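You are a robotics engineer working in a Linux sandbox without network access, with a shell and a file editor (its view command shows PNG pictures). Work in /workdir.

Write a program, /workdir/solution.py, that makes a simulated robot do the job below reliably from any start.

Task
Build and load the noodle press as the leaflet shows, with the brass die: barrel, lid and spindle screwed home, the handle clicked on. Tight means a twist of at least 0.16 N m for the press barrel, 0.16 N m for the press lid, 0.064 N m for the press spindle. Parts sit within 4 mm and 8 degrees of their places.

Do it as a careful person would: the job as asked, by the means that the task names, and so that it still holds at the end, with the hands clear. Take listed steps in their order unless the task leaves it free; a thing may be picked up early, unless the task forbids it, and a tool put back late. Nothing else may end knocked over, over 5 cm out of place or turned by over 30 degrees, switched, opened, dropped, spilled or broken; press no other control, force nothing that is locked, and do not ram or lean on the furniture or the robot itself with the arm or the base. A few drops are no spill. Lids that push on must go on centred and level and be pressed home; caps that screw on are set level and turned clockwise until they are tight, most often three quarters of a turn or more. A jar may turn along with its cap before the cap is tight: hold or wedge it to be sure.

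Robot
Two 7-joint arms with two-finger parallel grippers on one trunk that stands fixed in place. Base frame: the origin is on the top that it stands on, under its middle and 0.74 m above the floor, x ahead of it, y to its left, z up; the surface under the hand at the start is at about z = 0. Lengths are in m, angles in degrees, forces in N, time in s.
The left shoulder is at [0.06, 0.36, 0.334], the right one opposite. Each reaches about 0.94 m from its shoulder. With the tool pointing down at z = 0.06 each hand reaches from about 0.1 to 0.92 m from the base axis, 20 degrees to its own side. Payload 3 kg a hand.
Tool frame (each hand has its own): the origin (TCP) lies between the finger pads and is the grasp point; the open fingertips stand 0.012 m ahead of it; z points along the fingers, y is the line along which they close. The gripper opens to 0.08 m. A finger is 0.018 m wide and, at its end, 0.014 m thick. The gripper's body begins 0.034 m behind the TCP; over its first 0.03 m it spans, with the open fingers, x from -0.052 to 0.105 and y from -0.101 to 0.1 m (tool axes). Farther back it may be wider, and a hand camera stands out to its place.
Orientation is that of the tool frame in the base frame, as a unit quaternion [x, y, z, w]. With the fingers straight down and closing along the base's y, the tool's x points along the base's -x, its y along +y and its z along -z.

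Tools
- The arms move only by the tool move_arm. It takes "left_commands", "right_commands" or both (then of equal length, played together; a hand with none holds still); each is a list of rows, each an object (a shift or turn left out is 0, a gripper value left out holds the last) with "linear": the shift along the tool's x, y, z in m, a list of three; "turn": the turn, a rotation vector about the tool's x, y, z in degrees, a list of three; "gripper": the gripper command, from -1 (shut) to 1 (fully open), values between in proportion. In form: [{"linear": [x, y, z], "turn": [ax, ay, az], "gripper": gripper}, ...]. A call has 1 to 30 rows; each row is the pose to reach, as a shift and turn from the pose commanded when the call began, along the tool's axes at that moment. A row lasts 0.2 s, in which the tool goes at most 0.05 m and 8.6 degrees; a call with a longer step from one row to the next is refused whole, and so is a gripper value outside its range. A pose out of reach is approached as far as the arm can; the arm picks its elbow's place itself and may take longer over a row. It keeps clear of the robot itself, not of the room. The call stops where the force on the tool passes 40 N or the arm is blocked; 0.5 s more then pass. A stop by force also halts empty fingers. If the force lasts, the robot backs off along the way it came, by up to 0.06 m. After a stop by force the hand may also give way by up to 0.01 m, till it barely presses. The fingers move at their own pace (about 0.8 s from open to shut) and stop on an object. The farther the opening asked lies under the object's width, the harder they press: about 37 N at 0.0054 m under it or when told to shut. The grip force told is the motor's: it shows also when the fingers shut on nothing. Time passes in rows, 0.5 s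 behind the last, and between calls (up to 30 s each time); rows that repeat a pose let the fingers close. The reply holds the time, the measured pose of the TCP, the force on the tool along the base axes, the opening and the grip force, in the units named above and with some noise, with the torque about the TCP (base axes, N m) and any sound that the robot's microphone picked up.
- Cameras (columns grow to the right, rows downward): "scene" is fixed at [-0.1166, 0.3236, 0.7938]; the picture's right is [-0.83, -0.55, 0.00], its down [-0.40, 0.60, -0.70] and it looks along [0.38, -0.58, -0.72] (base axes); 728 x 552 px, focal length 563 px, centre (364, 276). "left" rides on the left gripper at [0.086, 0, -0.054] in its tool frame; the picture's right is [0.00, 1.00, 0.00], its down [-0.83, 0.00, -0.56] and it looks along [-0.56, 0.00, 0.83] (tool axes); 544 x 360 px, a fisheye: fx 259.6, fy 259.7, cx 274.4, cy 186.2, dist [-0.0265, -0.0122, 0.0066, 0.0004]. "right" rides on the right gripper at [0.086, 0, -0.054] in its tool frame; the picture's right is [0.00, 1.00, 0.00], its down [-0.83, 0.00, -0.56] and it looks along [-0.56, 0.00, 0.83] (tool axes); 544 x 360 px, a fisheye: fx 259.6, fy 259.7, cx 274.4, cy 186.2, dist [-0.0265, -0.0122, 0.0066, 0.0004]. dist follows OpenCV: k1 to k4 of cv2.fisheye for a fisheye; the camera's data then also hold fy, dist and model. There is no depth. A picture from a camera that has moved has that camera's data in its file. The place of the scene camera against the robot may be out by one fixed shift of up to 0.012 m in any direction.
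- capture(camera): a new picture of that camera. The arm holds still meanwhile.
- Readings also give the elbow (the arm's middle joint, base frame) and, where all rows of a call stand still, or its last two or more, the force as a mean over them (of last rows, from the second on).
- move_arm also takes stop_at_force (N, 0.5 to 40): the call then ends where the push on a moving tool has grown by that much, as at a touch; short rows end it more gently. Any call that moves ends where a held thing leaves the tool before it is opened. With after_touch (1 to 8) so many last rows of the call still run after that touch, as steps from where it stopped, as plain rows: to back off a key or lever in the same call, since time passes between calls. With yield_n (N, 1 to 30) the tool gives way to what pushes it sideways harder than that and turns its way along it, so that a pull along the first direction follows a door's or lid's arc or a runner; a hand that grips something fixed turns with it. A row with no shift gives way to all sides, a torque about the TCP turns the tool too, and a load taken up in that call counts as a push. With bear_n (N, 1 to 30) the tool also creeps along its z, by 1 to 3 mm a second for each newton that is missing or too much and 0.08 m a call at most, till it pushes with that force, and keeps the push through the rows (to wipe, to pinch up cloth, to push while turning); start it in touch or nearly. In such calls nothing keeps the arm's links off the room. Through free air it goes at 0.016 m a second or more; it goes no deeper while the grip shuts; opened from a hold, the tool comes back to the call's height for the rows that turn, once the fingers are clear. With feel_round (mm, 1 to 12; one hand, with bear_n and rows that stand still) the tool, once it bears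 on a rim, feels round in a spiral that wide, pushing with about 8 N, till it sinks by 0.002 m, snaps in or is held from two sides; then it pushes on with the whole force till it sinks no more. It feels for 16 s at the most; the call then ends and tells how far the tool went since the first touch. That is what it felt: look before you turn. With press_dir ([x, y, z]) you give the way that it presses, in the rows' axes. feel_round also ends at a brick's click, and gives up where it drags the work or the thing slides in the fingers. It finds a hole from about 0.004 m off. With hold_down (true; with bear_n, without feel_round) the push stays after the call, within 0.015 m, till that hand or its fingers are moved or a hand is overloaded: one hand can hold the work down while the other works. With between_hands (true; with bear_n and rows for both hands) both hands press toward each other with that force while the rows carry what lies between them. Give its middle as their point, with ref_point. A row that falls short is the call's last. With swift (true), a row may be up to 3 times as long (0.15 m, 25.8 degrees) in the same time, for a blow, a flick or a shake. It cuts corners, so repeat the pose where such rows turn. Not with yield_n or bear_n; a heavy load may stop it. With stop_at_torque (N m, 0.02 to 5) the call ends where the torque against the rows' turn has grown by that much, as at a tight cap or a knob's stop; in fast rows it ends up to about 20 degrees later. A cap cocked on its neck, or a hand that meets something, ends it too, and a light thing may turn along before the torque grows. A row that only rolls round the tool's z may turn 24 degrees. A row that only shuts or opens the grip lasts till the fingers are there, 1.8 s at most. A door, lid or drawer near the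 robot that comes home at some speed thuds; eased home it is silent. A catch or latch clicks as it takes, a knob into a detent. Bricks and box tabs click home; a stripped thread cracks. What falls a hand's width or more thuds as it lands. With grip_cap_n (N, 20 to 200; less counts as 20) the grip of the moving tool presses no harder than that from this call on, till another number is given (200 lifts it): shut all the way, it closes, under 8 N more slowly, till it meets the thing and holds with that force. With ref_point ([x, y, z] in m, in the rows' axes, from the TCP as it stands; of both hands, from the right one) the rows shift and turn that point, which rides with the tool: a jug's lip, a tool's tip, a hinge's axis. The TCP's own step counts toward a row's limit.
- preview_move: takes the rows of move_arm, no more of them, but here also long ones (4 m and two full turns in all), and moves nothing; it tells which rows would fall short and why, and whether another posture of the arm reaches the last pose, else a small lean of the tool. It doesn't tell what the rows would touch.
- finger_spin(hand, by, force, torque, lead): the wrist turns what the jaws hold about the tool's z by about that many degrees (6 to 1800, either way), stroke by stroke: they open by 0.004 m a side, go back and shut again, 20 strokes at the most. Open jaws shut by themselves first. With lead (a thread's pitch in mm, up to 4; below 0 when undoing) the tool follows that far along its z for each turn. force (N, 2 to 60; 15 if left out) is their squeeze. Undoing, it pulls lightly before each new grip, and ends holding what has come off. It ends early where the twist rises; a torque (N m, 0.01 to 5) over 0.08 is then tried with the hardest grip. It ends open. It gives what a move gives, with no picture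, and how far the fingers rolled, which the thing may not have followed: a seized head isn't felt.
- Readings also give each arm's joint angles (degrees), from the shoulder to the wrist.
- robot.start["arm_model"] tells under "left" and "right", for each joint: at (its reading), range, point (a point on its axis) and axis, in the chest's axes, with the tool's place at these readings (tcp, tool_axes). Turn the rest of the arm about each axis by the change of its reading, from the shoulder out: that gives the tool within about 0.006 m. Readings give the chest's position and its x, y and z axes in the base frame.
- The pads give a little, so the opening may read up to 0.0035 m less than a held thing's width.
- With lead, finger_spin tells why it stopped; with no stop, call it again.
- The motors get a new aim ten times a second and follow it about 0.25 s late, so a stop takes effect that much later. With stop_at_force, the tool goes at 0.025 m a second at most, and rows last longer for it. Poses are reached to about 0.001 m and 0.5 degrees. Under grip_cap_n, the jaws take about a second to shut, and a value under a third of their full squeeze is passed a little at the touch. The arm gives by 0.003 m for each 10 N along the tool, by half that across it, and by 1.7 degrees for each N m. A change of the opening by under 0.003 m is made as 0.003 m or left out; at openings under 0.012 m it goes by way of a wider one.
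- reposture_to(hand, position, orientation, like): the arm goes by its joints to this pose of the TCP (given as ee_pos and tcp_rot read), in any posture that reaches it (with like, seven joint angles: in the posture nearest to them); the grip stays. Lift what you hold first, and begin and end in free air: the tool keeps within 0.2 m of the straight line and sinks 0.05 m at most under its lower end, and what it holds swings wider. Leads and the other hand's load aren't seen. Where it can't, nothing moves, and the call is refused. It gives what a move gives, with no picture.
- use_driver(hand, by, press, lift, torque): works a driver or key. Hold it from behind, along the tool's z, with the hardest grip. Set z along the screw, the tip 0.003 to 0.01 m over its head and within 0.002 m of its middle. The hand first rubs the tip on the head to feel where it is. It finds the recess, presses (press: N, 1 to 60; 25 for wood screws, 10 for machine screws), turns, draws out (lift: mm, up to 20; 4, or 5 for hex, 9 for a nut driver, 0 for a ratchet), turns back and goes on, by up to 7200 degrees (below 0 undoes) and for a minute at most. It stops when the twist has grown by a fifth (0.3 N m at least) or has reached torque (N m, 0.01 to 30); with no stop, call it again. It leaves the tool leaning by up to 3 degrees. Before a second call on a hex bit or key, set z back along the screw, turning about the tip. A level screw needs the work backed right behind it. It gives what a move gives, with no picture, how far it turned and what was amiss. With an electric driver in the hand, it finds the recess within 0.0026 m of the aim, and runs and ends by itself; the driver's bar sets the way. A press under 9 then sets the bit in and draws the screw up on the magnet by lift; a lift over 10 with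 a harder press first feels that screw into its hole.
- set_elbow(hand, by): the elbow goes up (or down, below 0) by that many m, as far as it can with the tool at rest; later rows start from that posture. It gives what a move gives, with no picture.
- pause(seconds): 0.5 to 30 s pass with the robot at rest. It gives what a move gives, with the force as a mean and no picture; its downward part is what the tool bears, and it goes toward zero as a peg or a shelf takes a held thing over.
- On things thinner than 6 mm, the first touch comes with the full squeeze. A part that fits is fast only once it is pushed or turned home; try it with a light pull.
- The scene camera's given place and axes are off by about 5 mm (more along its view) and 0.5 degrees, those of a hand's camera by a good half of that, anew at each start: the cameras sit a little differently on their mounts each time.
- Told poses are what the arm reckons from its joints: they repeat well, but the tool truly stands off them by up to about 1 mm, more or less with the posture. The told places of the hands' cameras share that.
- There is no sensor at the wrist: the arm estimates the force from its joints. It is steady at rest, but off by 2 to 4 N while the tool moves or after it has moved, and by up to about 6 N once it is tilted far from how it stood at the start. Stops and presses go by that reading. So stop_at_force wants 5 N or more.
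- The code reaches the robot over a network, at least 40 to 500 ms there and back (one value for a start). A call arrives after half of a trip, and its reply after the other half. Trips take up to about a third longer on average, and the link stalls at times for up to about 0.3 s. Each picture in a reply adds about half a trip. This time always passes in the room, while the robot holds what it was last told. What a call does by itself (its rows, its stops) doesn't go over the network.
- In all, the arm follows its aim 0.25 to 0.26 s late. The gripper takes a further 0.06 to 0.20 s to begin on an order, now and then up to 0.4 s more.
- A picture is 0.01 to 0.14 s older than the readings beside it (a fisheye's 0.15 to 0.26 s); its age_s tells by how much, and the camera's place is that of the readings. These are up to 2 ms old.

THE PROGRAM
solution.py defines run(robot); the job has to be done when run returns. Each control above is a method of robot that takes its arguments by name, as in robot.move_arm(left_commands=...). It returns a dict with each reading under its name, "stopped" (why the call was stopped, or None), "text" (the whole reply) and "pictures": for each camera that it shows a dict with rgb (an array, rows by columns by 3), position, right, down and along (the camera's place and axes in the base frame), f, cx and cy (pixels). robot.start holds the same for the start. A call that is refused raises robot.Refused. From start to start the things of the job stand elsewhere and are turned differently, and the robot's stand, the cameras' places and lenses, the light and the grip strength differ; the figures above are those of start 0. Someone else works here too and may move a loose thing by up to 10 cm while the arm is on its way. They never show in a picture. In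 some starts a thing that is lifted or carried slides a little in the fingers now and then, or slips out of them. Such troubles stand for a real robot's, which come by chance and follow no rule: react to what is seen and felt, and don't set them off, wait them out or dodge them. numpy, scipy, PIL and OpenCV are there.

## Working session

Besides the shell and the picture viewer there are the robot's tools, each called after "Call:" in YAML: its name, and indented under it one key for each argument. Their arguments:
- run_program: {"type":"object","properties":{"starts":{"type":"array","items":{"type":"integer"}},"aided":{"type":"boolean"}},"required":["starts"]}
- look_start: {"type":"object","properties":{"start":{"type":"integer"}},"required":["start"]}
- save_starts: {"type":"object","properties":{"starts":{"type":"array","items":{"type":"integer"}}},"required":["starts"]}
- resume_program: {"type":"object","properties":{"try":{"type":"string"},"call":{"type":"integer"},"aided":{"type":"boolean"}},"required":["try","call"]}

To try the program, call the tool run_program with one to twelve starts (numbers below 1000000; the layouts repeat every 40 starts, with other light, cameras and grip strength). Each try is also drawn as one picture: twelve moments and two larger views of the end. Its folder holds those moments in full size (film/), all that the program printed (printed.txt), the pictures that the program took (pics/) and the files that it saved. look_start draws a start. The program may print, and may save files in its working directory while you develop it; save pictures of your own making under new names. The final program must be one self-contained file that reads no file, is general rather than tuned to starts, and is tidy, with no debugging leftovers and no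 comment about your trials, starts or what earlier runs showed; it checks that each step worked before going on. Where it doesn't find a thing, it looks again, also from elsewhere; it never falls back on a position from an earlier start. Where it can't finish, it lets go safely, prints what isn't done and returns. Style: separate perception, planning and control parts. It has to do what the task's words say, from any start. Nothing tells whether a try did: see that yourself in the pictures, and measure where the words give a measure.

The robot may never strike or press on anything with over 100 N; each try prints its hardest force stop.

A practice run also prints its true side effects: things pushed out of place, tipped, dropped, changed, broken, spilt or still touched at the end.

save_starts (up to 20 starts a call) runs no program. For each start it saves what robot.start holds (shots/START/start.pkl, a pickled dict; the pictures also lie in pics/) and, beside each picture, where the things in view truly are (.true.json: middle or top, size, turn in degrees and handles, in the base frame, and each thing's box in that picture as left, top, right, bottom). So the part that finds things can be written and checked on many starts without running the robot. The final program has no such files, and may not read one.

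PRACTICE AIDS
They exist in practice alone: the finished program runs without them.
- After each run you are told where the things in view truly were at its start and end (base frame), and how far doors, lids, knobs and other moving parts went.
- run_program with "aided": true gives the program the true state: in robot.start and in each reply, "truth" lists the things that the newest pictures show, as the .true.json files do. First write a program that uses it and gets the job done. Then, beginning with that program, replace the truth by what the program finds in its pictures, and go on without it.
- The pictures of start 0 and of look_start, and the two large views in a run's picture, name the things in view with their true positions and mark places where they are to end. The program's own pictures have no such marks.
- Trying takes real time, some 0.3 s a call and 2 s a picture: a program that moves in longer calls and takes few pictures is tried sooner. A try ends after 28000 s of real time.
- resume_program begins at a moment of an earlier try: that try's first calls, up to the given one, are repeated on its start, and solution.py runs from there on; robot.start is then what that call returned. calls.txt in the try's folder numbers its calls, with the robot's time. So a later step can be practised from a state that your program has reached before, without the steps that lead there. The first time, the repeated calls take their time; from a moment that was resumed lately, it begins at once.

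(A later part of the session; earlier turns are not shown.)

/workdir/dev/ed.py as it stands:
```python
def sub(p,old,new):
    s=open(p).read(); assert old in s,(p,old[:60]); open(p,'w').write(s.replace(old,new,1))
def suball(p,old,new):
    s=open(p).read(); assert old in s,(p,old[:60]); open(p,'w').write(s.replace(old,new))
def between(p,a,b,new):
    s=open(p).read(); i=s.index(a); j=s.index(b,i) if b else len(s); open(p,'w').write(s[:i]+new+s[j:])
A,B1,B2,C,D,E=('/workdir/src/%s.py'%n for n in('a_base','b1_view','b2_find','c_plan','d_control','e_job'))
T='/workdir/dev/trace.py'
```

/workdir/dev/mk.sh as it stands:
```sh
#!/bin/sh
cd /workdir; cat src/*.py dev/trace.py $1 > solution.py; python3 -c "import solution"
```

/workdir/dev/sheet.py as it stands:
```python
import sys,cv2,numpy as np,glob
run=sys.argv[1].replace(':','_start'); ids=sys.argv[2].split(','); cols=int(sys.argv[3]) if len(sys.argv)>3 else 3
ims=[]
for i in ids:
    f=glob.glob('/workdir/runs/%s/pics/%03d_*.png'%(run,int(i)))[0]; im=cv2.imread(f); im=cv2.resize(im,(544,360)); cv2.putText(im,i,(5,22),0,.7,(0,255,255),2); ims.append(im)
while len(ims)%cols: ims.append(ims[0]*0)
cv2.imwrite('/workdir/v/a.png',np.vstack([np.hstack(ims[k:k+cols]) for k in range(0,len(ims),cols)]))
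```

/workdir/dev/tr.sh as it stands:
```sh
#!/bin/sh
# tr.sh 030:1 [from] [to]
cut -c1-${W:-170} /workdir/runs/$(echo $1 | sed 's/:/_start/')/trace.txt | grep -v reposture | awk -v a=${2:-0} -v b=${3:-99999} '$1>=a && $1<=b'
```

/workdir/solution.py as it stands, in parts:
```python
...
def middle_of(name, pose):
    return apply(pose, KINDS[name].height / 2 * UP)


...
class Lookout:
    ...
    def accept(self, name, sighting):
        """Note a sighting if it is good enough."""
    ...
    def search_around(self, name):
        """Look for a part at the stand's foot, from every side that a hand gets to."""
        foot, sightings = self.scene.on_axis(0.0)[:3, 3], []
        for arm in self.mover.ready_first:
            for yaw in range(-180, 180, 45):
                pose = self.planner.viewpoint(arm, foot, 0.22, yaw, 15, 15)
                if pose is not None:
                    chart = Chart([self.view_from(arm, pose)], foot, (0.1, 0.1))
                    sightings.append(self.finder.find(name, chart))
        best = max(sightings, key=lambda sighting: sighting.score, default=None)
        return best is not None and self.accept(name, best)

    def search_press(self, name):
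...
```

```bash
cd /workdir && ls runs/099_start417/ runs/099_start417/pics | tr '\n' ' ' | cut -c1-100; ls runs/099_start417/pics/*.png | sed 's/.*\///' | tr '\n' ' ' | cut -c1-1200; echo; sed -n 150,275p runs/099_start417/calls.txt | awk '{printf "%s %s %s; ",$1,$2,$4}'
```

```text
runs/099_start417/: calls.txt film film.png pics printed.txt solution.py  runs/099_start417/pics: 00
000_left.png 000_right.png 000_scene.png 013_left.png 016_left.png 020_left.png 024_left.png 034_right.png 037_right.png 041_right.png 045_right.png 050_right.png 054_right.png 057_right.png 061_right.png 065_right.png 077_left.png 081_left.png 084_left.png 088_left.png 091_left.png 101_right.png 110_right.png 129_right.png 133_right.png 141_left.png 150_left.png 155_left.png 169_left.png 178_right.png 187_right.png 206_right.png 211_right.png 214_right.png 222_right.png 227_right.png 236_right.png 252_right.png 257_right.png 270_right.png 275_right.png 281_right.png 290_left.png 300_left.png 305_left.png 311_left.png 314_left.png 323_left.png 327_left.png 354_left.png 357_left.png 365_left.png 383_left.png 387_left.png 390_left.png 393_left.png 396_left.png 399_left.png 402_left.png 405_left.png 413_right.png 416_right.png 419_right.png 422_right.png 425_right.png 428_right.png 431_right.png 435_right.png 442_left.png 445_left.png 448_left.png 451_left.png 455_left.png 459_left.png 462_left.png 466_left.png 473_left.png 476_left.png 481_left.png 484_left.png 487_left.png 490_left.png 493_left.png 496_left.png 499_left.png 504_left.png 507_left.png 510_left.png 515_left.png 518_lef

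150 323.6 move_arm; 151 325.7 move_arm; 152 326.0 capture; 153 328.0 move_arm; 154 328.5 preview_move; 155 330.4 move_arm; 156 331.7 pause; 157 332.9 pause; 158 334.2 pause; 159 335.5 pause; 160 336.8 pause; 161 338.1 pause; 162 339.5 pause; 163 340.9 pause; 164 342.1 pause; 165 343.3 move_arm; 166 345.1 move_arm; 167 345.6 preview_move; 168 352.4 move_arm; 169 354.6 move_arm; 170 354.9 capture; 171 355.4 preview_move; 172 362.2 move_arm; 173 363.7 move_arm; 174 364.0 capture; 175 369.5 preview_move; 176 373.8 move_arm; 177 374.1 capture; 178 378.1 preview_move; 179 379.7 move_arm; 180 381.3 move_arm; 181 384.3 move_arm; 182 385.9 move_arm; 183 387.8 move_arm; 184 388.1 capture; 185 390.1 move_arm; 186 390.6 preview_move; 187 397.4 move_arm; 188 398.6 move_arm; 189 398.9 capture; 190 400.7 move_arm; 191 405.1 move_arm; 192 406.3 move_arm; 193 408.4 move_arm; 194 409.0 preview_move; 195 415.8 move_arm; 196 417.0 move_arm; 197 417.3 capture; 198 418.8 move_arm; 199 420.4 move_arm; 200 422.0 move_arm; 201 424.8 move_arm; 202 426.4 move_arm; 203 446.6 finger_spin; 204 447.7 set_elbow; 205 476.1 finger_spin; 206 477.2 set_elbow; 207 493.0 finger_spin; 208 494.1 set_elbow; 209 495.6 move_arm; 210 497.6 move_arm; 211 497.9 capture; 212 499.6 preview_move; 213 506.4 move_arm; 214 508.5 move_arm; 215 508.8 capture; 216 509.7 preview_move; 217 510.9 move_arm; 218 512.5 move_arm; 219 515.5 move_arm; 220 517.1 move_arm; 221 518.4 move_arm; 222 519.6 move_arm; 223 520.8 move_arm; 224 522.0 move_arm; 225 523.2 move_arm; 226 525.0 move_arm; 227 526.0 move_arm; 228 526.3 capture; 229 528.4 move_arm; 230 528.9 preview_move; 231 533.0 move_arm; 232 533.3 capture; 233 535.1 move_arm; 234 542.0 move_arm; 235 546.6 move_arm; 236 547.8 move_arm; 237 549.7 move_arm; 238 550.0 capture; 239 552.0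 preview_move; 240 557.2 move_arm; 241 561.4 reposture_to; 242 564.9 reposture_to; 243 565.3 preview_move; 244 572.1 move_arm; 245 573.6 move_arm; 246 573.9 capture; 247 574.7 preview_move; 248 575.9 move_arm; 249 577.5 move_arm; 250 579.1 move_arm; 251 580.8 move_arm; 252 583.8 move_arm; 253 585.4 move_arm; 254 587.0 move_arm; 255 588.9 move_arm; 256 589.2 capture; 257 591.2 move_arm; 258 591.8 preview_move; 259 596.0 move_arm; 260 596.3 capture; 261 598.1 move_arm; 262 599.7 move_arm; 263 603.7 move_arm; 264 604.9 move_arm; 265 606.9 move_arm; 266 607.2 capture; 267 608.9 preview_move; 268 615.5 move_arm; 269 615.9 capture; 270 616.9 preview_move; 271 618.4 move_arm; 272 620.0 move_arm; 273 621.6 move_arm; 274 624.5 move_arm; 275 626.1 move_arm; 
```

```bash
cd /workdir && python3 dev/sheet.py 099:417 252,257,270,275,281,290,300,305,311 3
```

```text
(no output)
```

View /workdir/v/a.png

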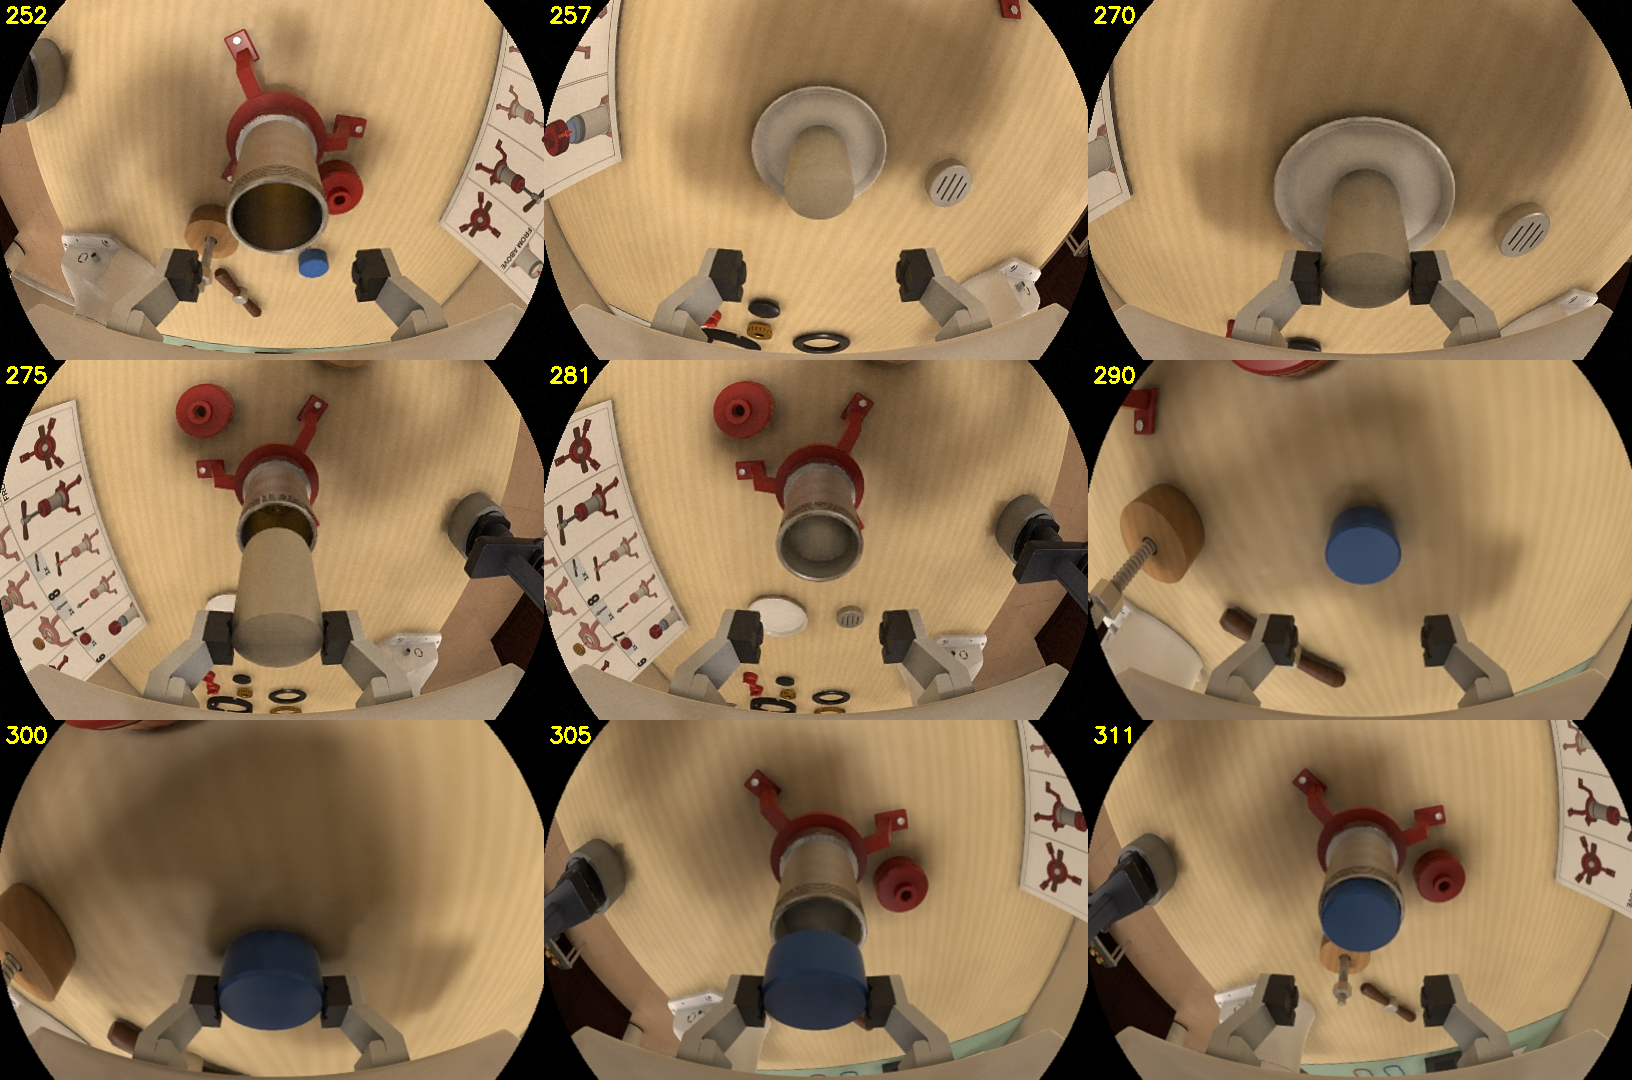

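```bash
cd /workdir && grep -B3 -A6 "slid down" runs/065_start83/trace.txt runs/056_start48/trace.txt | cut -c1-170; grep -n " 610.7 s\| 60[5-9]\.[0-9] s" runs/065_start83/calls.txt; grep -n " 693.1 s" runs/056_start48/calls.txt; cat runs/086_start209/printed.txt
```

```text
runs/065_start83/trace.txt- 599.2  see 44 block 0.10 True err [0.5, -1.2, 0.0] tilt 0/0
runs/065_start83/trace.txt- 599.2  see 44 spindle 0.45 True err [0.3, -1.6, 0.0] tilt 0/0 yaw 2/-87.0
runs/065_start83/trace.txt- 608.8  gripped 45 0.32/1.00 moved [-1.0, 0.0, 0.0] 0.0 deg err [-0.4, -2.3, 0.0] tilt 0/1 yaw 2/-88.0 gap 0.0195 
runs/065_start83/trace.txt: 610.7 TROUBLE the spindle has slid down between the fingers
runs/065_start83/trace.txt- 610.7 RECOVER spindle [0.357, -0.194, 0.126]
runs/065_start83/trace.txt- 623.7   feel False to 0.0384 at [323.1, 334.4, 38.5] part z -0.0147 [-2.5, -0.4, 1.9]
runs/065_start83/trace.txt- 639.2  see 47 block 0.09 True (not in view)
runs/065_start83/trace.txt- 639.2  see 47 spindle 0.31 True err [0.8, -0.8, 0.2] tilt 87/87 yaw 70/-112.0
runs/065_start83/trace.txt- 639.2  plan spindle right press lean 15->72 open 0.038 cost 2.4 cpu 0.4
runs/065_start83/trace.txt- 660.7  see 48 block 0.00 False (not in view)
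--
runs/056_start48/trace.txt- 682.1  see 51 block 0.10 True err [0.7, -1.8, 0.0] tilt 0/0
runs/056_start48/trace.txt- 682.1  see 51 spindle 0.41 True err [0.8, -2.0, 0.0] tilt 0/0 yaw -20/-51.0
runs/056_start48/trace.txt- 691.3  gripped 52 0.37/1.00 moved [-0.6, 0.0, 0.0] 0.0 deg err [0.9, -2.6, 0.0] tilt 0/1 yaw -20/-51.0 gap 0.0195 
runs/056_start48/trace.txt: 693.1 TROUBLE the spindle has slid down between the fingers
runs/056_start48/trace.txt- 693.1 RECOVER spindle [0.468, -0.251, 0.127]
runs/056_start48/trace.txt- 705.6   feel False to 0.0392 at [279.7, 190.3, 39.4] part z -0.0146 [-3.3, 1.3, 0.9]
runs/056_start48/trace.txt- 716.7  see 54 block 0.00 False (not in view)
runs/056_start48/trace.txt- 716.7  see 54 spindle 0.31 True err [2.4, -2.0, 0.2] tilt 87/87 yaw 1/-87.0
runs/056_start48/trace.txt- 716.7  plan spindle left press lean 45->42 open 0.038 cost 3.1 cpu 0.4
runs/056_start48/trace.txt- 723.1  see 55 block 0.00 False (not in view)
254:254 606.2 s move_arm
255:255 607.6 s move_arm
256:256 608.8 s move_arm
257:257 609.0 s capture
258:258 610.7 s move_arm
300:300 693.1 s move_arm
Trying again, as the die slipped out of the fingers.
Trying again, as the spindle has slid down between the fingers.
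The press is built and loaded.
```

```bash
cd /workdir && ls dev/x_*; ls runs/086_start209; awk '{printf "%s:%s ",$1,substr($4,1,7)}' runs/086_start209/calls.txt | cut -c2400-4600; echo; ls runs/065_start83/pics/*.png | sed 's/.*\///' | head -28 | tr '\n' ' '
```

```text
dev/x_324.py
dev/x_417.py
dev/x_drop.py
dev/x_look.py
dev/x_loop.py
dev/x_near.py
dev/x_pics.py
dev/x_probe.py
dev/x_resume.py
dev/x_short.py
dev/x_soft.py
dev/x_soft2.py
dev/x_soft3.py
dev/x_soft4.py
dev/x_soft5.py
calls.txt
film
film.png
pics
printed.txt
solution.py
ove_ar 212:preview 213:move_ar 214:move_ar 215:capture 216:move_ar 217:move_ar 218:move_ar 219:move_ar 220:move_ar 221:move_ar 222:capture 223:preview 224:move_ar 225:repostu 226:repostu 227:preview 228:move_ar 229:move_ar 230:capture 231:preview 232:move_ar 233:move_ar 234:move_ar 235:move_ar 236:move_ar 237:move_ar 238:capture 239:move_ar 240:preview 241:move_ar 242:capture 243:move_ar 244:move_ar 245:move_ar 246:move_ar 247:move_ar 248:move_ar 249:preview 250:move_ar 251:move_ar 252:move_ar 253:move_ar 254:move_ar 255:finger_ 256:set_elb 257:finger_ 258:set_elb 259:finger_ 260:set_elb 261:move_ar 262:move_ar 263:capture 264:preview 265:move_ar 266:capture 267:preview 268:move_ar 269:move_ar 270:move_ar 271:move_ar 272:move_ar 273:capture 274:move_ar 275:move_ar 276:preview 277:move_ar 278:move_ar 279:move_ar 280:move_ar 281:preview 282:move_ar 283:capture 284:preview 285:move_ar 286:capture 287:preview 288:move_ar 289:repostu 290:repostu 291:preview 292:move_ar 293:capture 294:preview 295:move_ar 296:move_ar 297:move_ar 298:move_ar 299:move_ar 300:move_ar 301:move_ar 302:capture 303:move_ar 304:preview 305:move_ar 306:capture 307:move_ar 308:move_ar 309:move_ar 310:move_ar 311:move_ar 312:move_ar 313:move_ar 314:move_ar 315:move_ar 316:preview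 317:move_ar 318:move_ar 319:move_ar 320:move_ar 321:move_ar 322:move_ar 323:move_ar 324:move_ar 325:finger_ 326:set_elb 327:finger_ 328:set_elb 329:finger_ 330:set_elb 331:move_ar 332:move_ar 333:capture 334:preview 335:move_ar 336:repostu 337:repostu 338:preview 339:move_ar 340:move_ar 341:capture 342:preview 343:move_ar 344:move_ar 345:move_ar 346:move_ar 347:move_ar 348:move_ar 349:capture 350:move_ar 351:preview 352:move_ar 353:capture 354:move_ar 355:move_ar 356:move_ar 357:move_ar 358:move_ar 359:preview 360:move_ar 361:move_ar 362:move_ar 363:move_ar 364:move_ar 365:move_ar 366:move_ar 367:move_ar 368:move_ar 369:move_ar 370:capture 371:move_ar 372:move_ar 373:move_ar 374:move_ar 375:move_ar 376:move_ar 377:move_ar 378:capture 379:move_ar 380:move_ar 381:preview 382:move_ar 383:repostu 

000_left.png 000_right.png 000_scene.png 013_left.png 016_left.png 020_left.png 023_left.png 033_right.png 036_right.png 040_right.png 043_right.png 048_right.png 052_right.png 055_right.png 059_right.png 062_right.png 073_left.png 077_left.png 080_left.png 084_left.png 087_left.png 091_left.png 102_left.png 107_left.png 123_left.png 127_left.png 131_left.png 136_left.png 
```

```bash
cd /workdir && echo '{"run":"086:209","name":"spindle","slid":1,"count":1}' > dev/resume.json; ls shots | tr '\n' ' '
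```

```text
0 1 10 11 12 13 14 15 16 17 18 19 2 3 4 5 6 7 8 9 
```

Call:
resume_program:
  try: "086_start209"
  call: 274
  aided: true

```text
start 209: the program ran to its end; ended at 802 s after 51 calls; force stops 0; side effects: none; picture: runs/109_start209/film.png
truly, at the start (base frame, m): brass vermicelli die middle [0.129, 0.139, 0.007], turned 121.0 degrees; rice dough roll middle [0.363, 0.414, 0.034], turned 71.0 degrees; press piston middle [0.127, -0.156, 0.012], turned -6.0 degrees; press barrel middle [0.467, 0.039, 0.027], turned 120.0 degrees; press lid middle [0.471, 0.217, 0.019], turned 144.0 degrees; press spindle middle [0.351, -0.064, 0.056], turned -108.0 degrees; press handle middle [0.149, -0.008, 0.012], turned -10.0 degrees; leaflet middle [0.651, 0.12, 0.133], turned -84.0 degrees; spindle block middle [0.351, -0.064, 0.015], turned 72.0 degrees; dough saucer middle [0.363, 0.414, 0.007], turned 71.0 degrees; gas knob middle [0.475, 0.63, 0.014], turned -135.0 degrees; inner cap middle [0.39, 0.635, 0.007], turned -90.0 degrees; steel ribbon die middle [0.26, 0.38, 0.007], turned -90.0 degrees; gas knob middle [0.475, 0.705, 0.014], turned -55.0 degrees
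truly, at the end (base frame, m): rice dough roll middle [0.31, 0.14, 0.111], turned 86.0 degrees; press barrel middle [0.31, 0.14, 0.108], turned -30.0 degrees; press lid middle [0.31, 0.14, 0.162], turned -111.0 degrees; press spindle middle [0.31, 0.14, 0.217], turned -16.0 degrees; press handle middle [0.149, -0.008, 0.012], turned -10.0 degrees
[ 0.3509 -0.0642  0.1258] [ 0.3509 -0.0642  0.006 ] 0.009
done
```

```bash
cd /workdir && W=150 dev/tr.sh 109:209 | head -14; diff -r src src_098 | grep -c '^[<>]'; tail -3 solution.py
```

```text
 627.0  press [309.6, 139.5, 0.0] [0.4, 0.2, -1.0] [0.1, 0.5, 2.5]
 627.0 RECOVER spindle [0.351, -0.064, 0.126]
 646.6   feel True to 0.0858 at [351.9, -63.4, 112.9] part z 0.0061 [0.6, -1.4, 0.7]
 659.8  see 1 block 0.59 True err [-0.7, 0.7, 0.0] tilt 0/0
 659.8  see 1 block 0.11 True err [-0.7, 0.7, 0.0] tilt 0/0
 659.8  see 1 spindle 0.43 True err [-0.4, -0.3, 0.0] tilt 0/0 yaw -12/-105.0
 659.8 FIT spindle
 659.8  plan spindle right press lean 0->0 open 0.038 cost 1.7 cpu 0.3
 664.4  see 2 block 0.11 True err [-0.3, 0.4, 0.0] tilt 0/0
 664.4  see 2 spindle 0.35 True err [0.2, -0.8, 0.0] tilt 0/0 yaw -13/-105.0
 672.9  gripped 3 0.45/1.00 moved [-1.3, 0.0, -0.0] 0.0 deg err [-0.2, 0.5, 0.0] tilt 0/0 yaw -13/-104.0 gap 0.0194 
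 679.9  slide 4 0.51 [1.0, 0.0, 0.3] 1.2 deg err [1.6, 0.6, -0.5] tilt 2/0 yaw 75/-16.0 (before err [1.6, 0.6, -0.2] tilt 0/0 yaw 75/-16.0)
 679.9  hanging 4 0.41/1.00 moved [2.3, 0.1, -0.1] 1.7 deg err [2.4, 0.7, -0.5] tilt 3/0 yaw 75/-16.0 gap 0.0194 (before err [1.6, 0.6, -0.5] tilt 2/0
 685.8   feel True to 0.2530 at [310.4, 140.8, 258.5] part z 0.1788 [2.8, 0.6, -0.3]
64
        if cfg.get("withdraw",1): J.withdraw()
    finally:
        _t('END'); pickle.dump(_LOG,open('log.pkl','wb'))
```

```bash
cd /workdir && echo '{"run":"099:417","name":"spindle","count":1}' > dev/resume.json; dev/mk.sh dev/x_pics.py
```

```text
(no output)
```

Call:
resume_program:
  try: "099_start417"
  call: 331
  aided: true

```text
start 417: the program ran to its end; ended at 1734 s after 384 calls; force stops 0; side effects: np barrel was dropped, not set down; np spindle was dropped, not set down; picture: runs/110_start417/film.png
truly, at the start (base frame, m): brass vermicelli die middle [0.362, 0.011, 0.007], turned -87.0 degrees; rice dough roll middle [0.378, 0.182, 0.034], turned 67.0 degrees; press piston middle [0.387, -0.266, 0.012], turned 35.0 degrees; press barrel middle [0.158, 0.129, 0.027], turned -39.0 degrees; press lid middle [0.385, -0.131, 0.019], turned 134.0 degrees; press spindle middle [0.245, -0.214, 0.056], turned -112.0 degrees; press handle middle [0.281, -0.372, 0.012], turned -63.0 degrees; leaflet middle [0.665, 0.028, 0.133], turned -89.0 degrees; dough saucer middle [0.378, 0.182, 0.007], turned 67.0 degrees; steel ribbon die middle [0.26, 0.18, 0.007], turned -90.0 degrees; spindle block middle [0.245, -0.214, 0.015], turned 68.0 degrees
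truly, at the end (base frame, m): press barrel middle [0.31, -0.06, 0.108], turned -37.0 degrees; press lid middle [0.31, -0.06, 0.162], turned -107.0 degrees; press spindle middle [0.31, -0.06, 0.217], turned -105.0 degrees; press handle middle [0.281, -0.372, 0.012], turned -63.0 degrees
done
```

```bash
cd /workdir; W=150 dev/tr.sh 110:417 | grep -v " block " | head -70
```

```text
 788.7  press [308.9, -59.7, 0.0] [0.9, 0.4, -5.6] [-1.9, 2.8, -4.4]
 788.7 RECOVER spindle [0.303, -0.149, 0.36]
 821.3  see 1 handle 0.76 True err [-0.5, 1.4, -0.5] tilt 0/0 yaw 118/-63.0
 821.3  see 1 spindle 0.01 False err [2.4, -280.2, 0.2] tilt 87/87 yaw -168/-2.0
 835.6  on_press 3 0.04/0.01 moved [0.8, 1.8, -6.5] 3.0 deg err [12.9, 46.4, 214.5] tilt 0/87 yaw 87/-2.0 gap 0.0320 
 835.6  on_press 3 0.07/0.16 moved [7.5, 2.6, -8.6] 1.2 deg err [15.9, 52.4, 229.6] tilt 0/87 yaw 91/-2.0 gap 0.0320 
 886.6  see 11 spindle 0.01 False err [-267.6, 94.0, 0.2] tilt 87/87 yaw 169/-2.0
 938.9  see 19 spindle 0.01 False err [-267.6, 94.0, 0.2] tilt 87/87 yaw 169/-2.0
 994.6  see 27 spindle 0.01 False err [-267.6, 94.0, 0.2] tilt 87/87 yaw 169/-2.0
1081.4  see 37 spindle 0.21 True err [-62.7, -106.7, 47.0] tilt 0/87 yaw -11/-2.0
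1081.4 FIT spindle
1081.4  plan spindle left press lean 0->0 open 0.038 cost 1.5 cpu 0.3
1088.8  see 38 spindle 0.07 False err [-1.5, 0.4, 0.2] tilt 87/87 yaw 177/-2.0
1100.0  see 40 handle 0.75 True err [-0.4, 1.4, -0.5] tilt 0/0 yaw 118/-63.0
1100.0  see 40 spindle 0.01 False err [-269.3, -170.2, 0.2] tilt 87/87 yaw 86/-2.0
1113.8  on_press 42 0.04/0.01 moved [0.8, 1.5, -5.4] 4.7 deg err [12.5, 46.5, 213.4] tilt 0/87 yaw 85/-2.0 gap 0.0320 
1113.8  on_press 42 0.06/0.17 moved [-3.3, 6.0, -8.2] 19.2 deg err [15.4, 41.1, 229.1] tilt 0/87 yaw 109/-2.0 gap 0.0320 
1165.4  see 50 spindle 0.01 False err [-264.3, 96.9, 0.2] tilt 87/87 yaw -22/-2.0
1218.9  see 58 spindle 0.01 False err [-259.7, 99.5, 0.2] tilt 87/87 yaw -26/-2.0
1274.7  see 66 spindle 0.01 False err [-259.7, 99.5, 0.2] tilt 87/87 yaw -26/-2.0
1361.6  see 76 spindle 0.23 True err [0.3, -3.4, 0.2] tilt 87/87 yaw 177/-2.0
1361.6  plan spindle NONE
1361.6  shove spindle right top [317.8, -122.0, 35.7] [84.1, -54.1, 0.0] lean 59 swing 0 cpu 8.4
1394.4  see 77 spindle 0.13 True err [2.9, -5.9, 0.2] tilt 87/87 yaw 177/-2.0
1405.7   feel False to 0.0237 at [316.9, -121.9, 24.2]  [2.6, 1.8, 1.9]
1418.8  see 79 spindle 0.16 True err [-1.4, 3.9, 0.2] tilt 87/87 yaw 177/-2.0
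1418.8  plan spindle NONE
1418.8  shove spindle right top [317.7, -115.6, 34.6] [45.8, -88.9, 0.0] lean 68 swing 30 cpu 8.3
1437.3  see 80 spindle 0.14 True err [0.6, -0.2, 0.2] tilt 87/87 yaw 176/-2.0
1447.6   feel True to 0.0226 at [317.0, -115.7, 30.4]  [-0.8, 4.1, 3.2]
1452.8   wipe [362.3, -203.3, 30.0] [-2.6, 6.6, 9.4]
1466.2  see 82 spindle 0.17 True err [-0.7, 3.4, -1.5] tilt 88/87 yaw 176/-2.0
1466.2  plan spindle NONE
1466.2  shove spindle right top [316.4, -115.6, 33.2] [-2.6, -34.9, 0.0] lean 59 swing 60 cpu 7.3
1485.4  see 83 spindle 0.15 True err [3.4, -4.9, -1.5] tilt 88/87 yaw 175/-2.0
1496.1   feel True to 0.0212 at [316.6, -116.1, 25.2]  [1.5, 0.5, 3.9]
1501.3   wipe [314.6, -150.3, 20.4] [1.9, 7.7, 9.9]
1514.7  see 85 spindle 0.14 True err [-0.3, 0.4, 0.2] tilt 87/87 yaw 171/79.0
1514.7  plan spindle NONE
1514.7  shove spindle right top [306.1, -137.1, 35.7] [36.4, -93.2, 0.0] lean 59 swing -0 cpu 12.3
1540.0  see 86 spindle 0.08 True err [-6.1, -4.4, 0.2] tilt 87/87 yaw -6/79.0
1551.0   feel True to 0.0237 at [305.7, -137.6, 26.1]  [-1.4, 3.6, 2.0]
1556.2   wipe [342.0, -229.3, 25.7] [-1.8, 7.1, 10.7]
1570.5  see 88 spindle 0.26 True err [0.2, -0.3, 0.2] tilt 87/87 yaw 172/79.0
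1570.5  plan spindle right press lean 15->72 open 0.038 cost 4.3 cpu 0.4
1577.4    elbow [47.0, -6.0, -11.0, 162.0, -21.0, 36.0, -28.0] -> [47.0, -6.0, -11.0, 162.0, -21.0, 36.0, -28.0]
1579.2  see 89 spindle 0.21 True err [-1.4, -0.4, 0.2] tilt 87/87 yaw 169/79.0
1589.2  gripped 90 0.35/1.00 moved [0.5, 0.0, 0.1] 0.0 deg err [-1.1, -1.0, 0.2] tilt 87/87 yaw 169/77.0 gap 0.0220 
1601.2  slide 91 0.62 [-0.2, -0.0, -0.2] 0.2 deg err [-0.5, 1.8, -1.4] tilt 0/0 yaw -15/-106.0 (before err [-0.4, 1.9, -1.7] tilt 0/0 yaw -15/-106.0)
1601.2  hanging 91 0.40/1.00 moved [-0.3, -2.0, 0.6] 1.5 deg err [-1.2, 1.8, -1.6] tilt 1/0 yaw -15/-106.0 gap 0.0220 (before err [-0.4, 1.9, -1.7] ti
1607.7   feel True to 0.2525 at [310.9, -53.7, 257.0] part z 0.1775 [2.5, 6.0, 2.4]
1614.3   orbit [310.3, -59.4, 176.1] [-2.3, -4.9, 2.3]
1616.0   feel True to 0.2616 at [311.3, -64.4, 255.6] part z 0.1761 [-2.8, 0.6, -0.4]
1666.2    finger_spin   464.0
1667.5    elbow [15.0, -25.0, 36.0, 152.0, 18.0, 51.0, 51.0] -> [24.0, -23.0, 26.0, 153.0, 13.0, 49.0, 55.0]
1667.5   spin right False [309.9, -59.0, 254.5]
1704.6    finger_spin   464.0
1705.7    elbow [25.0, -23.0, 26.0, 153.0, 12.0, 48.0, -19.0] -> [25.0, -23.0, 26.0, 153.0, 12.0, 48.0, -19.0]
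1705.7   spin right False [309.1, -58.7, 250.2]
1718.1    finger_spin the twist at the wrist rose to the torque asked for  11.0
1719.6    elbow [23.0, -23.0, 28.0, 153.0, 14.0, 48.0, -4.0] -> [41.0, -21.0, 10.0, 154.0, 4.0, 47.0, 4.0]
1719.6   spin right True [309.5, -58.7, 249.7]
1722.6  on_press 92 0.54/0.80 moved [0.0, 0.0, 0.1] 1.8 deg err [-1.1, 0.3, -0.1] tilt 0/0 yaw -13/-105.0 gap 0.0356 
1734.1 END
```

```bash
cd /workdir && python3 - <<'EOF'
exec(open('/workdir/dev/ed.py').read())
sub(E,'''        best = max(sightings, key=lambda sighting: sighting.score, default=None)
        return best is not None and self.accept(name, best)
''','''        near = [sighting for sighting in sightings
                if np.linalg.norm(middle_of(name, sighting.pose) - foot) < 0.1]
        return bool(near) and self.accept(name, max(near, key=lambda sighting: sighting.score))
''')
EOF
cat src/*.py > solution.py; awk 'length>100' solution.py; python3 -c "import solution" && python3 -m pyflakes solution.py 2>&1 | head -5; rm -rf src_111; cp -r src src_111; cp solution.py dev/final_111.py; diff dev/final_098.py solution.py; wc -l solution.py
```

```text
python3.13: No module named pyflakes
736c736
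<         self.chart, self.known = chart, known
---
>         self.chart, self.known, self.colours = chart, known, {}
767a768,774
>     def shows(self, colour, points):
>         """Whether something unknown of this colour was to be seen at most of these points."""
>         if colour not in self.colours:
>             like, _ = self.chart.mosaic(colour, 0.01, [cone.padded(0.01) for cone in self.known])
>             self.colours[colour] = ndimage.maximum_filter(ndimage.uniform_filter(like, 2), 7)
>         return np.median(self.under(points, self.colours[colour][::2, ::2])) > 0.5
> 
892c899,900
<         where it may be a lookalike because the table is not known to have been bare there."""
---
>         where it may be a lookalike because the table is not known to have been bare there.  A part
>         that has been in the hand can't be anything that has been lying about from the start."""
905a914,915
>         if name in self.scene.handled and clutter.shows(KINDS[name].colour, spine):
>             odds *= 0.05
1107a1118
>         self.handled = set()   # the parts that have been picked up
1121a1133,1137
>     def in_block(self, pose):
>         """Whether the spindle's tip is in the hole of its block at this pose."""
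>         block = self.things.get("block")
>         return block is not None and distance(pose, block) < KINDS["block"].height - 0.004
> 
2084,2085c2100,2102
<         self.elusive.add(name)
<         raise Trouble(f"the {name} is not to be seen")
---
>         if not self.search_around(name):
>             self.elusive.add(name)
>             raise Trouble(f"the {name} is not to be seen")
2093a2111,2123
>     def search_around(self, name):
>         """Look for a part at the stand's foot, from every side that a hand gets to."""
>         foot, sightings = self.scene.on_axis(0.0)[:3, 3], []
>         for arm in self.mover.ready_first:
>             for yaw in range(-180, 180, 45):
>                 pose = self.planner.viewpoint(arm, foot, 0.22, yaw, 15, 15)
>                 if pose is not None:
>                     chart = Chart([self.view_from(arm, pose)], foot, (0.1, 0.1))
>                     sightings.append(self.finder.find(name, chart))
>         near = [sighting for sighting in sightings
>                 if np.linalg.norm(middle_of(name, sighting.pose) - foot) < 0.1]
>         return bool(near) and self.accept(name, max(near, key=lambda sighting: sighting.score))
> 
2238a2269
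>         self.scene.handled.add(name)
2307,2315c2338,2343
<         if grasp and arm.holds() and not (arm.caught(arm.aim[2, 3] + 0.02)
<                                           and self.scene.over_press(arm.pose @ grasp.in_hand)):
<             goal, beyond = self.scene.things[grasp.name], 0.0
<             if grasp.name == "spindle":
<                 way = self.planner.way_down(grasp)
<                 goal, beyond, self.scene.things[grasp.name] = way.goal, 0.02, way.rest
<             tool = goal @ np.linalg.inv(grasp.in_hand)
<             self.mover.travel(arm, shifted(tool, 0.04 * UP))
<             arm.feel(tool[2, 3] - beyond, 6, step=0.003)
---
>         if grasp and arm.holds():
>             held = arm.pose @ grasp.in_hand
>             if grasp.dangles and self.scene.in_block(held):
>                 arm.feel(grasp.tool[2, 3], 6)
>             elif not (arm.caught(arm.aim[2, 3] + 0.02) and self.scene.over_press(held)):
>                 self.put_back(arm)
2317a2346,2356
> 
>     def put_back(self, arm):
>         """Lower the held part to where it was taken; the spindle is laid on the table instead."""
>         grasp = arm.grasp
>         goal, beyond = self.scene.things[grasp.name], 0.0
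>         if grasp.name == "spindle":
>             way = self.planner.way_down(grasp)
>             goal, beyond, self.scene.things[grasp.name] = way.goal, 0.02, way.rest
>         tool = goal @ np.linalg.inv(grasp.in_hand)
>         self.mover.travel(arm, shifted(tool, 0.04 * UP))
>         arm.feel(tool[2, 3] - beyond, 6, step=0.003)
2512 solution.py
```

Call:
run_program:
  starts: [500,501,502,503,504,505,506,507,508,509,510,511]

```text
start 500: the program ran to its end; ended at 862 s after 325 calls; force stops 0; side effects: none; picture: runs/111_start500/film.png
truly, at the start (base frame, m): brass vermicelli die middle [0.476, 0.22, 0.007], turned 51.0 degrees; rice dough roll middle [0.423, 0.415, 0.034], turned 81.0 degrees; press piston middle [0.45, -0.302, 0.012], turned 72.0 degrees; press barrel middle [0.334, 0.281, 0.027], turned -132.0 degrees; press lid middle [0.265, -0.21, 0.019], turned -52.0 degrees; press spindle middle [0.382, -0.08, 0.056], turned -73.0 degrees; press handle middle [0.446, -0.186, 0.012], turned -11.0 degrees; leaflet middle [0.624, 0.222, 0.133], turned -89.0 degrees; spindle block middle [0.382, -0.08, 0.015], turned 107.0 degrees
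truly, at the end (base frame, m): press piston middle [0.31, 0.14, 0.153], turned 117.0 degrees; press barrel middle [0.31, 0.14, 0.108], turned -30.0 degrees; press lid middle [0.31, 0.14, 0.162], turned -23.0 degrees; press spindle middle [0.31, 0.14, 0.217], turned 44.0 degrees; press handle middle [0.31, 0.14, 0.264], turned 90.0 degrees
The press is built and loaded.

start 501: the program ran to its end; ended at 958 s after 367 calls; force stops 0; side effects: none; picture: runs/111_start501/film.png
truly, at the start (base frame, m): brass vermicelli die middle [0.367, 0.255, 0.007], turned 23.0 degrees; rice dough roll middle [0.399, 0.456, 0.034], turned 58.0 degrees; press piston middle [0.43, -0.163, 0.012], turned -149.0 degrees; press barrel middle [0.438, 0.141, 0.027], turned -128.0 degrees; press lid middle [0.304, -0.157, 0.019], turned -96.0 degrees; press spindle middle [0.464, 0.0, 0.056], turned -78.0 degrees; press handle middle [0.447, -0.284, 0.012], turned -8.0 degrees; leaflet middle [0.659, 0.045, 0.133], turned -95.0 degrees; spindle block middle [0.464, 0.0, 0.015], turned 102.0 degrees
truly, at the end (base frame, m): press piston middle [0.31, 0.14, 0.153], turned -102.0 degrees; press barrel middle [0.31, 0.14, 0.108], turned 30.0 degrees; press lid middle [0.31, 0.14, 0.162], turned -82.0 degrees; press spindle middle [0.31, 0.14, 0.217], turned 43.0 degrees; press handle middle [0.31, 0.14, 0.264], turned 90.0 degrees
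Trying again, as the barrel slipped out of the fingers.
The press is built and loaded.

start 502: the program ran to its end; ended at 848 s after 338 calls; force stops 0; side effects: none; picture: runs/111_start502/film.png
truly, at the start (base frame, m): brass vermicelli die middle [0.221, 0.065, 0.007], turned -22.0 degrees; rice dough roll middle [0.377, 0.484, 0.034], turned 115.0 degrees; press piston middle [0.179, 0.152, 0.012], turned -140.0 degrees; press barrel middle [0.407, 0.285, 0.027], turned -112.0 degrees; press lid middle [0.225, -0.118, 0.019], turned 71.0 degrees; press spindle middle [0.337, 0.064, 0.056], turned -110.0 degrees; press handle middle [0.393, -0.125, 0.012], turned -50.0 degrees; leaflet middle [0.608, 0.146, 0.133], turned -91.0 degrees; dough saucer middle [0.377, 0.484, 0.007], turned 115.0 degrees; steel ribbon die middle [0.26, 0.38, 0.007], turned -90.0 degrees; spindle block middle [0.337, 0.064, 0.015], turned 70.0 degrees; gas knob middle [0.475, 0.63, 0.014], turned -135.0 degrees; inner cap middle [0.39, 0.635, 0.007], turned -90.0 degrees
truly, at the end (base frame, m): press piston middle [0.31, 0.14, 0.153], turned 129.0 degrees; press barrel middle [0.31, 0.14, 0.108], turned 45.0 degrees; press lid middle [0.31, 0.14, 0.162], turned 101.0 degrees; press spindle middle [0.31, 0.14, 0.217], turned -76.0 degrees; press handle middle [0.31, 0.14, 0.264], turned -90.0 degrees
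The press is built and loaded.

start 503: the program ran to its end; ended at 872 s after 361 calls; force stops 0; side effects: none; picture: runs/111_start503/film.png
truly, at the start (base frame, m): brass vermicelli die middle [0.093, 0.117, 0.007], turned -113.0 degrees; rice dough roll middle [0.384, 0.359, 0.034], turned 87.0 degrees; press piston middle [0.259, -0.161, 0.012], turned -87.0 degrees; press barrel middle [0.395, 0.157, 0.027], turned -50.0 degrees; press lid middle [0.235, 0.144, 0.019], turned -67.0 degrees; press spindle middle [0.316, -0.066, 0.056], turned -70.0 degrees; press handle middle [0.399, -0.135, 0.012], turned 88.0 degrees; leaflet middle [0.654, 0.113, 0.133], turned -88.0 degrees; spindle block middle [0.316, -0.066, 0.015], turned 110.0 degrees; dough saucer middle [0.384, 0.359, 0.007], turned 87.0 degrees; steel ribbon die middle [0.26, 0.28, 0.007], turned -90.0 degrees
truly, at the end (base frame, m): press barrel middle [0.31, 0.04, 0.108], turned 165.0 degrees; press lid middle [0.31, 0.04, 0.162], turned -53.0 degrees; press spindle middle [0.31, 0.04, 0.217], turned -45.0 degrees; press handle middle [0.31, 0.04, 0.264], turned 91.0 degrees
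The press is built and loaded.

start 504: the program ran to its end; ended at 879 s after 355 calls; force stops 1, the hardest at 40 N; side effects: none; picture: runs/111_start504/film.png
truly, at the start (base frame, m): brass vermicelli die middle [0.15, 0.134, 0.007], turned -106.0 degrees; rice dough roll middle [0.354, 0.389, 0.034], turned 95.0 degrees; press piston middle [0.491, -0.253, 0.012], turned 8.0 degrees; press barrel middle [0.36, 0.143, 0.027], turned -25.0 degrees; press lid middle [0.192, 0.012, 0.019], turned -82.0 degrees; press spindle middle [0.418, -0.142, 0.056], turned -107.0 degrees; press handle middle [0.25, -0.204, 0.012], turned -17.0 degrees; leaflet middle [0.571, 0.163, 0.133], turned -101.0 degrees; spindle block middle [0.418, -0.142, 0.015], turned 73.0 degrees; steel ribbon die middle [0.26, 0.28, 0.007], turned -90.0 degrees; dough saucer middle [0.354, 0.389, 0.007], turned 95.0 degrees
truly, at the end (base frame, m): press barrel middle [0.31, 0.04, 0.108], turned 44.0 degrees; press lid middle [0.31, 0.04, 0.162], turned -173.0 degrees; press spindle middle [0.31, 0.04, 0.217], turned -47.0 degrees; press handle middle [0.31, 0.04, 0.264], turned 90.0 degrees
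The press is built and loaded.

start 505: the program ran to its end; ended at 921 s after 339 calls; force stops 0; side effects: none; picture: runs/111_start505/film.png
truly, at the start (base frame, m): brass vermicelli die middle [0.42, 0.333, 0.007], turned 105.0 degrees; rice dough roll middle [0.321, 0.476, 0.034], turned 92.0 degrees; press piston middle [0.324, 0.263, 0.012], turned 176.0 degrees; press barrel middle [0.509, 0.444, 0.027], turned 72.0 degrees; press spindle middle [0.455, 0.047, 0.056], turned -119.0 degrees; press handle middle [0.171, 0.145, 0.012], turned 172.0 degrees; gas knob middle [0.475, 0.63, 0.014], turned -135.0 degrees; dough saucer middle [0.321, 0.476, 0.007], turned 92.0 degrees; inner cap middle [0.39, 0.635, 0.007], turned -90.0 degrees; leaflet middle [0.672, 0.161, 0.133], turned -91.0 degrees; gas knob middle [0.475, 0.705, 0.014], turned -55.0 degrees; steel ribbon die middle [0.26, 0.38, 0.007], turned -90.0 degrees; brass inner crown middle [0.39, 0.715, 0.01], turned -90.0 degrees; spindle block middle [0.455, 0.047, 0.015], turned 61.0 degrees; ring cap middle [0.275, 0.75, 0.005], turned -90.0 degrees
truly, at the end (base frame, m): press piston middle [0.309, 0.14, 0.153], turned -108.0 degrees; press barrel middle [0.31, 0.14, 0.108], turned 15.0 degrees; press lid middle [0.31, 0.14, 0.162], turned 6.0 degrees; press spindle middle [0.31, 0.14, 0.217], turned -16.0 degrees; press handle middle [0.31, 0.14, 0.264], turned -90.0 degrees
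The press is built and loaded.

start 506: the program ran to its end; ended at 1021 s after 371 calls; force stops 0; side effects: none; picture: runs/111_start506/film.png
truly, at the start (base frame, m): brass vermicelli die middle [0.155, 0.202, 0.007], turned 110.0 degrees; rice dough roll middle [0.379, 0.34, 0.034], turned 83.0 degrees; press piston middle [0.312, -0.193, 0.012], turned -43.0 degrees; press barrel middle [0.435, 0.137, 0.027], turned 48.0 degrees; press lid middle [0.118, -0.003, 0.019], turned -56.0 degrees; press spindle middle [0.461, -0.019, 0.056], turned -128.0 degrees; press handle middle [0.248, -0.115, 0.012], turned 170.0 degrees; leaflet middle [0.637, 0.174, 0.133], turned -92.0 degrees; spindle block middle [0.461, -0.019, 0.015], turned 52.0 degrees; dough saucer middle [0.379, 0.34, 0.007], turned 83.0 degrees; steel ribbon die middle [0.26, 0.38, 0.007], turned -90.0 degrees
truly, at the end (base frame, m): press barrel middle [0.31, 0.14, 0.108], turned -135.0 degrees; press lid middle [0.31, 0.14, 0.162], turned -148.0 degrees; press spindle middle [0.31, 0.14, 0.217], turned -27.0 degrees; press handle middle [0.31, 0.14, 0.264], turned -90.0 degrees
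Trying again, as the barrel is not all the way home.
The press is built and loaded.

start 507: the program ran to its end; ended at 953 s after 373 calls; force stops 0; side effects: none; picture: runs/111_start507/film.png
truly, at the start (base frame, m): brass vermicelli die middle [0.371, -0.069, 0.007], turned 167.0 degrees; rice dough roll middle [0.373, 0.189, 0.034], turned 114.0 degrees; press piston middle [0.149, -0.096, 0.012], turned 149.0 degrees; press barrel middle [0.283, -0.041, 0.027], turned -68.0 degrees; press lid middle [0.218, -0.48, 0.019], turned 58.0 degrees; press spindle middle [0.42, -0.292, 0.056], turned -84.0 degrees; press handle middle [0.488, -0.498, 0.012], turned -11.0 degrees; leaflet middle [0.666, -0.101, 0.133], turned -92.0 degrees; spindle block middle [0.42, -0.292, 0.015], turned 96.0 degrees; steel ribbon die middle [0.26, 0.08, 0.007], turned -90.0 degrees; dough saucer middle [0.373, 0.189, 0.007], turned 114.0 degrees
truly, at the end (base frame, m): press barrel middle [0.31, -0.16, 0.108], turned 30.0 degrees; press lid middle [0.31, -0.16, 0.162], turned 164.0 degrees; press spindle middle [0.31, -0.16, 0.217], turned 1.0 degrees; press handle middle [0.31, -0.16, 0.264], turned 89.0 degrees
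The press is built and loaded.

start 508: the program ran to its end; ended at 938 s after 389 calls; force stops 0; side effects: none; picture: runs/111_start508/film.png
truly, at the start (base frame, m): brass vermicelli die middle [0.339, 0.092, 0.007], turned 83.0 degrees; rice dough roll middle [0.306, 0.285, 0.034], turned 88.0 degrees; press piston middle [0.195, -0.273, 0.012], turned -54.0 degrees; press barrel middle [0.37, 0.011, 0.027], turned 2.0 degrees; press lid middle [0.082, -0.175, 0.019], turned 87.0 degrees; press spindle middle [0.31, -0.188, 0.056], turned -115.0 degrees; press handle middle [0.287, -0.417, 0.012], turned -81.0 degrees; leaflet middle [0.563, -0.049, 0.133], turned -92.0 degrees; spindle block middle [0.31, -0.188, 0.015], turned 65.0 degrees
truly, at the end (base frame, m): press barrel middle [0.26, -0.06, 0.108], turned 31.0 degrees; press lid middle [0.26, -0.06, 0.162], turned 21.0 degrees; press spindle middle [0.26, -0.06, 0.217], turned -61.0 degrees; press handle middle [0.26, -0.06, 0.264], turned 90.0 degrees
Trying again, as the handle slipped out of the fingers.
The press is built and loaded.

start 509: the program ran to its end; ended at 1007 s after 375 calls; force stops 0; side effects: none; picture: runs/111_start509/film.png
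truly, at the start (base frame, m): brass vermicelli die middle [0.375, -0.12, 0.007], turned 83.0 degrees; rice dough roll middle [0.249, 0.185, 0.034], turned 109.0 degrees; press piston middle [0.461, -0.307, 0.012], turned -24.0 degrees; press barrel middle [0.311, 0.008, 0.027], turned 108.0 degrees; press lid middle [0.222, -0.281, 0.019], turned 164.0 degrees; press spindle middle [0.246, -0.37, 0.056], turned -95.0 degrees; press handle middle [0.192, -0.549, 0.012], turned -15.0 degrees; leaflet middle [0.603, -0.033, 0.133], turned -83.0 degrees; spindle block middle [0.246, -0.37, 0.015], turned 85.0 degrees
truly, at the end (base frame, m): press lid middle [0.26, -0.16, 0.162], turned 161.0 degrees; press spindle middle [0.26, -0.16, 0.217], turned 60.0 degrees; press handle middle [0.26, -0.16, 0.264], turned 90.0 degrees
Trying again, as the fingers did not get hold of the die.
The press is built and loaded.

start 510: the program ran to its end; ended at 853 s after 356 calls; force stops 0; side effects: none; picture: runs/111_start510/film.png
truly, at the start (base frame, m): brass vermicelli die middle [0.184, 0.049, 0.007], turned -13.0 degrees; rice dough roll middle [0.42, 0.23, 0.034], turned 108.0 degrees; press piston middle [0.329, -0.467, 0.012], turned 54.0 degrees; press barrel middle [0.423, -0.001, 0.027], turned -2.0 degrees; press lid middle [0.22, -0.053, 0.019], turned -104.0 degrees; press spindle middle [0.45, -0.206, 0.056], turned -126.0 degrees; press handle middle [0.535, -0.453, 0.012], turned 126.0 degrees; leaflet middle [0.655, 0.038, 0.133], turned -89.0 degrees; spindle block middle [0.45, -0.206, 0.015], turned 54.0 degrees
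truly, at the end (base frame, m): press barrel middle [0.31, -0.06, 0.108], turned 30.0 degrees; press lid middle [0.31, -0.06, 0.162], turned -92.0 degrees; press spindle middle [0.31, -0.06, 0.217], turned -44.0 degrees; press handle middle [0.31, -0.06, 0.264], turned -90.0 degrees
Trying again, as the piston slipped out of the fingers.
The press is built and loaded.

start 511: the program ran to its end; ended at 849 s after 340 calls; force stops 0; side effects: none; picture: runs/111_start511/film.png
truly, at the start (base frame, m): brass vermicelli die middle [0.374, -0.075, 0.007], turned -125.0 degrees; rice dough roll middle [0.408, 0.319, 0.034], turned 63.0 degrees; press barrel middle [0.292, 0.118, 0.027], turned -139.0 degrees; press lid middle [0.438, -0.165, 0.019], turned 95.0 degrees; press spindle middle [0.243, -0.179, 0.056], turned -76.0 degrees; press handle middle [0.426, -0.28, 0.012], turned 146.0 degrees; leaflet middle [0.654, 0.004, 0.133], turned -93.0 degrees; dough saucer middle [0.408, 0.319, 0.007], turned 63.0 degrees; steel ribbon die middle [0.26, 0.23, 0.007], turned -90.0 degrees
truly, at the end (base frame, m): press barrel middle [0.31, -0.01, 0.108], turned 105.0 degrees; press lid middle [0.31, -0.01, 0.162], turned 124.0 degrees; press spindle middle [0.31, -0.01, 0.217], turned 15.0 degrees; press handle middle [0.31, -0.01, 0.264], turned 90.0 degrees
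The press is built and loaded.
```

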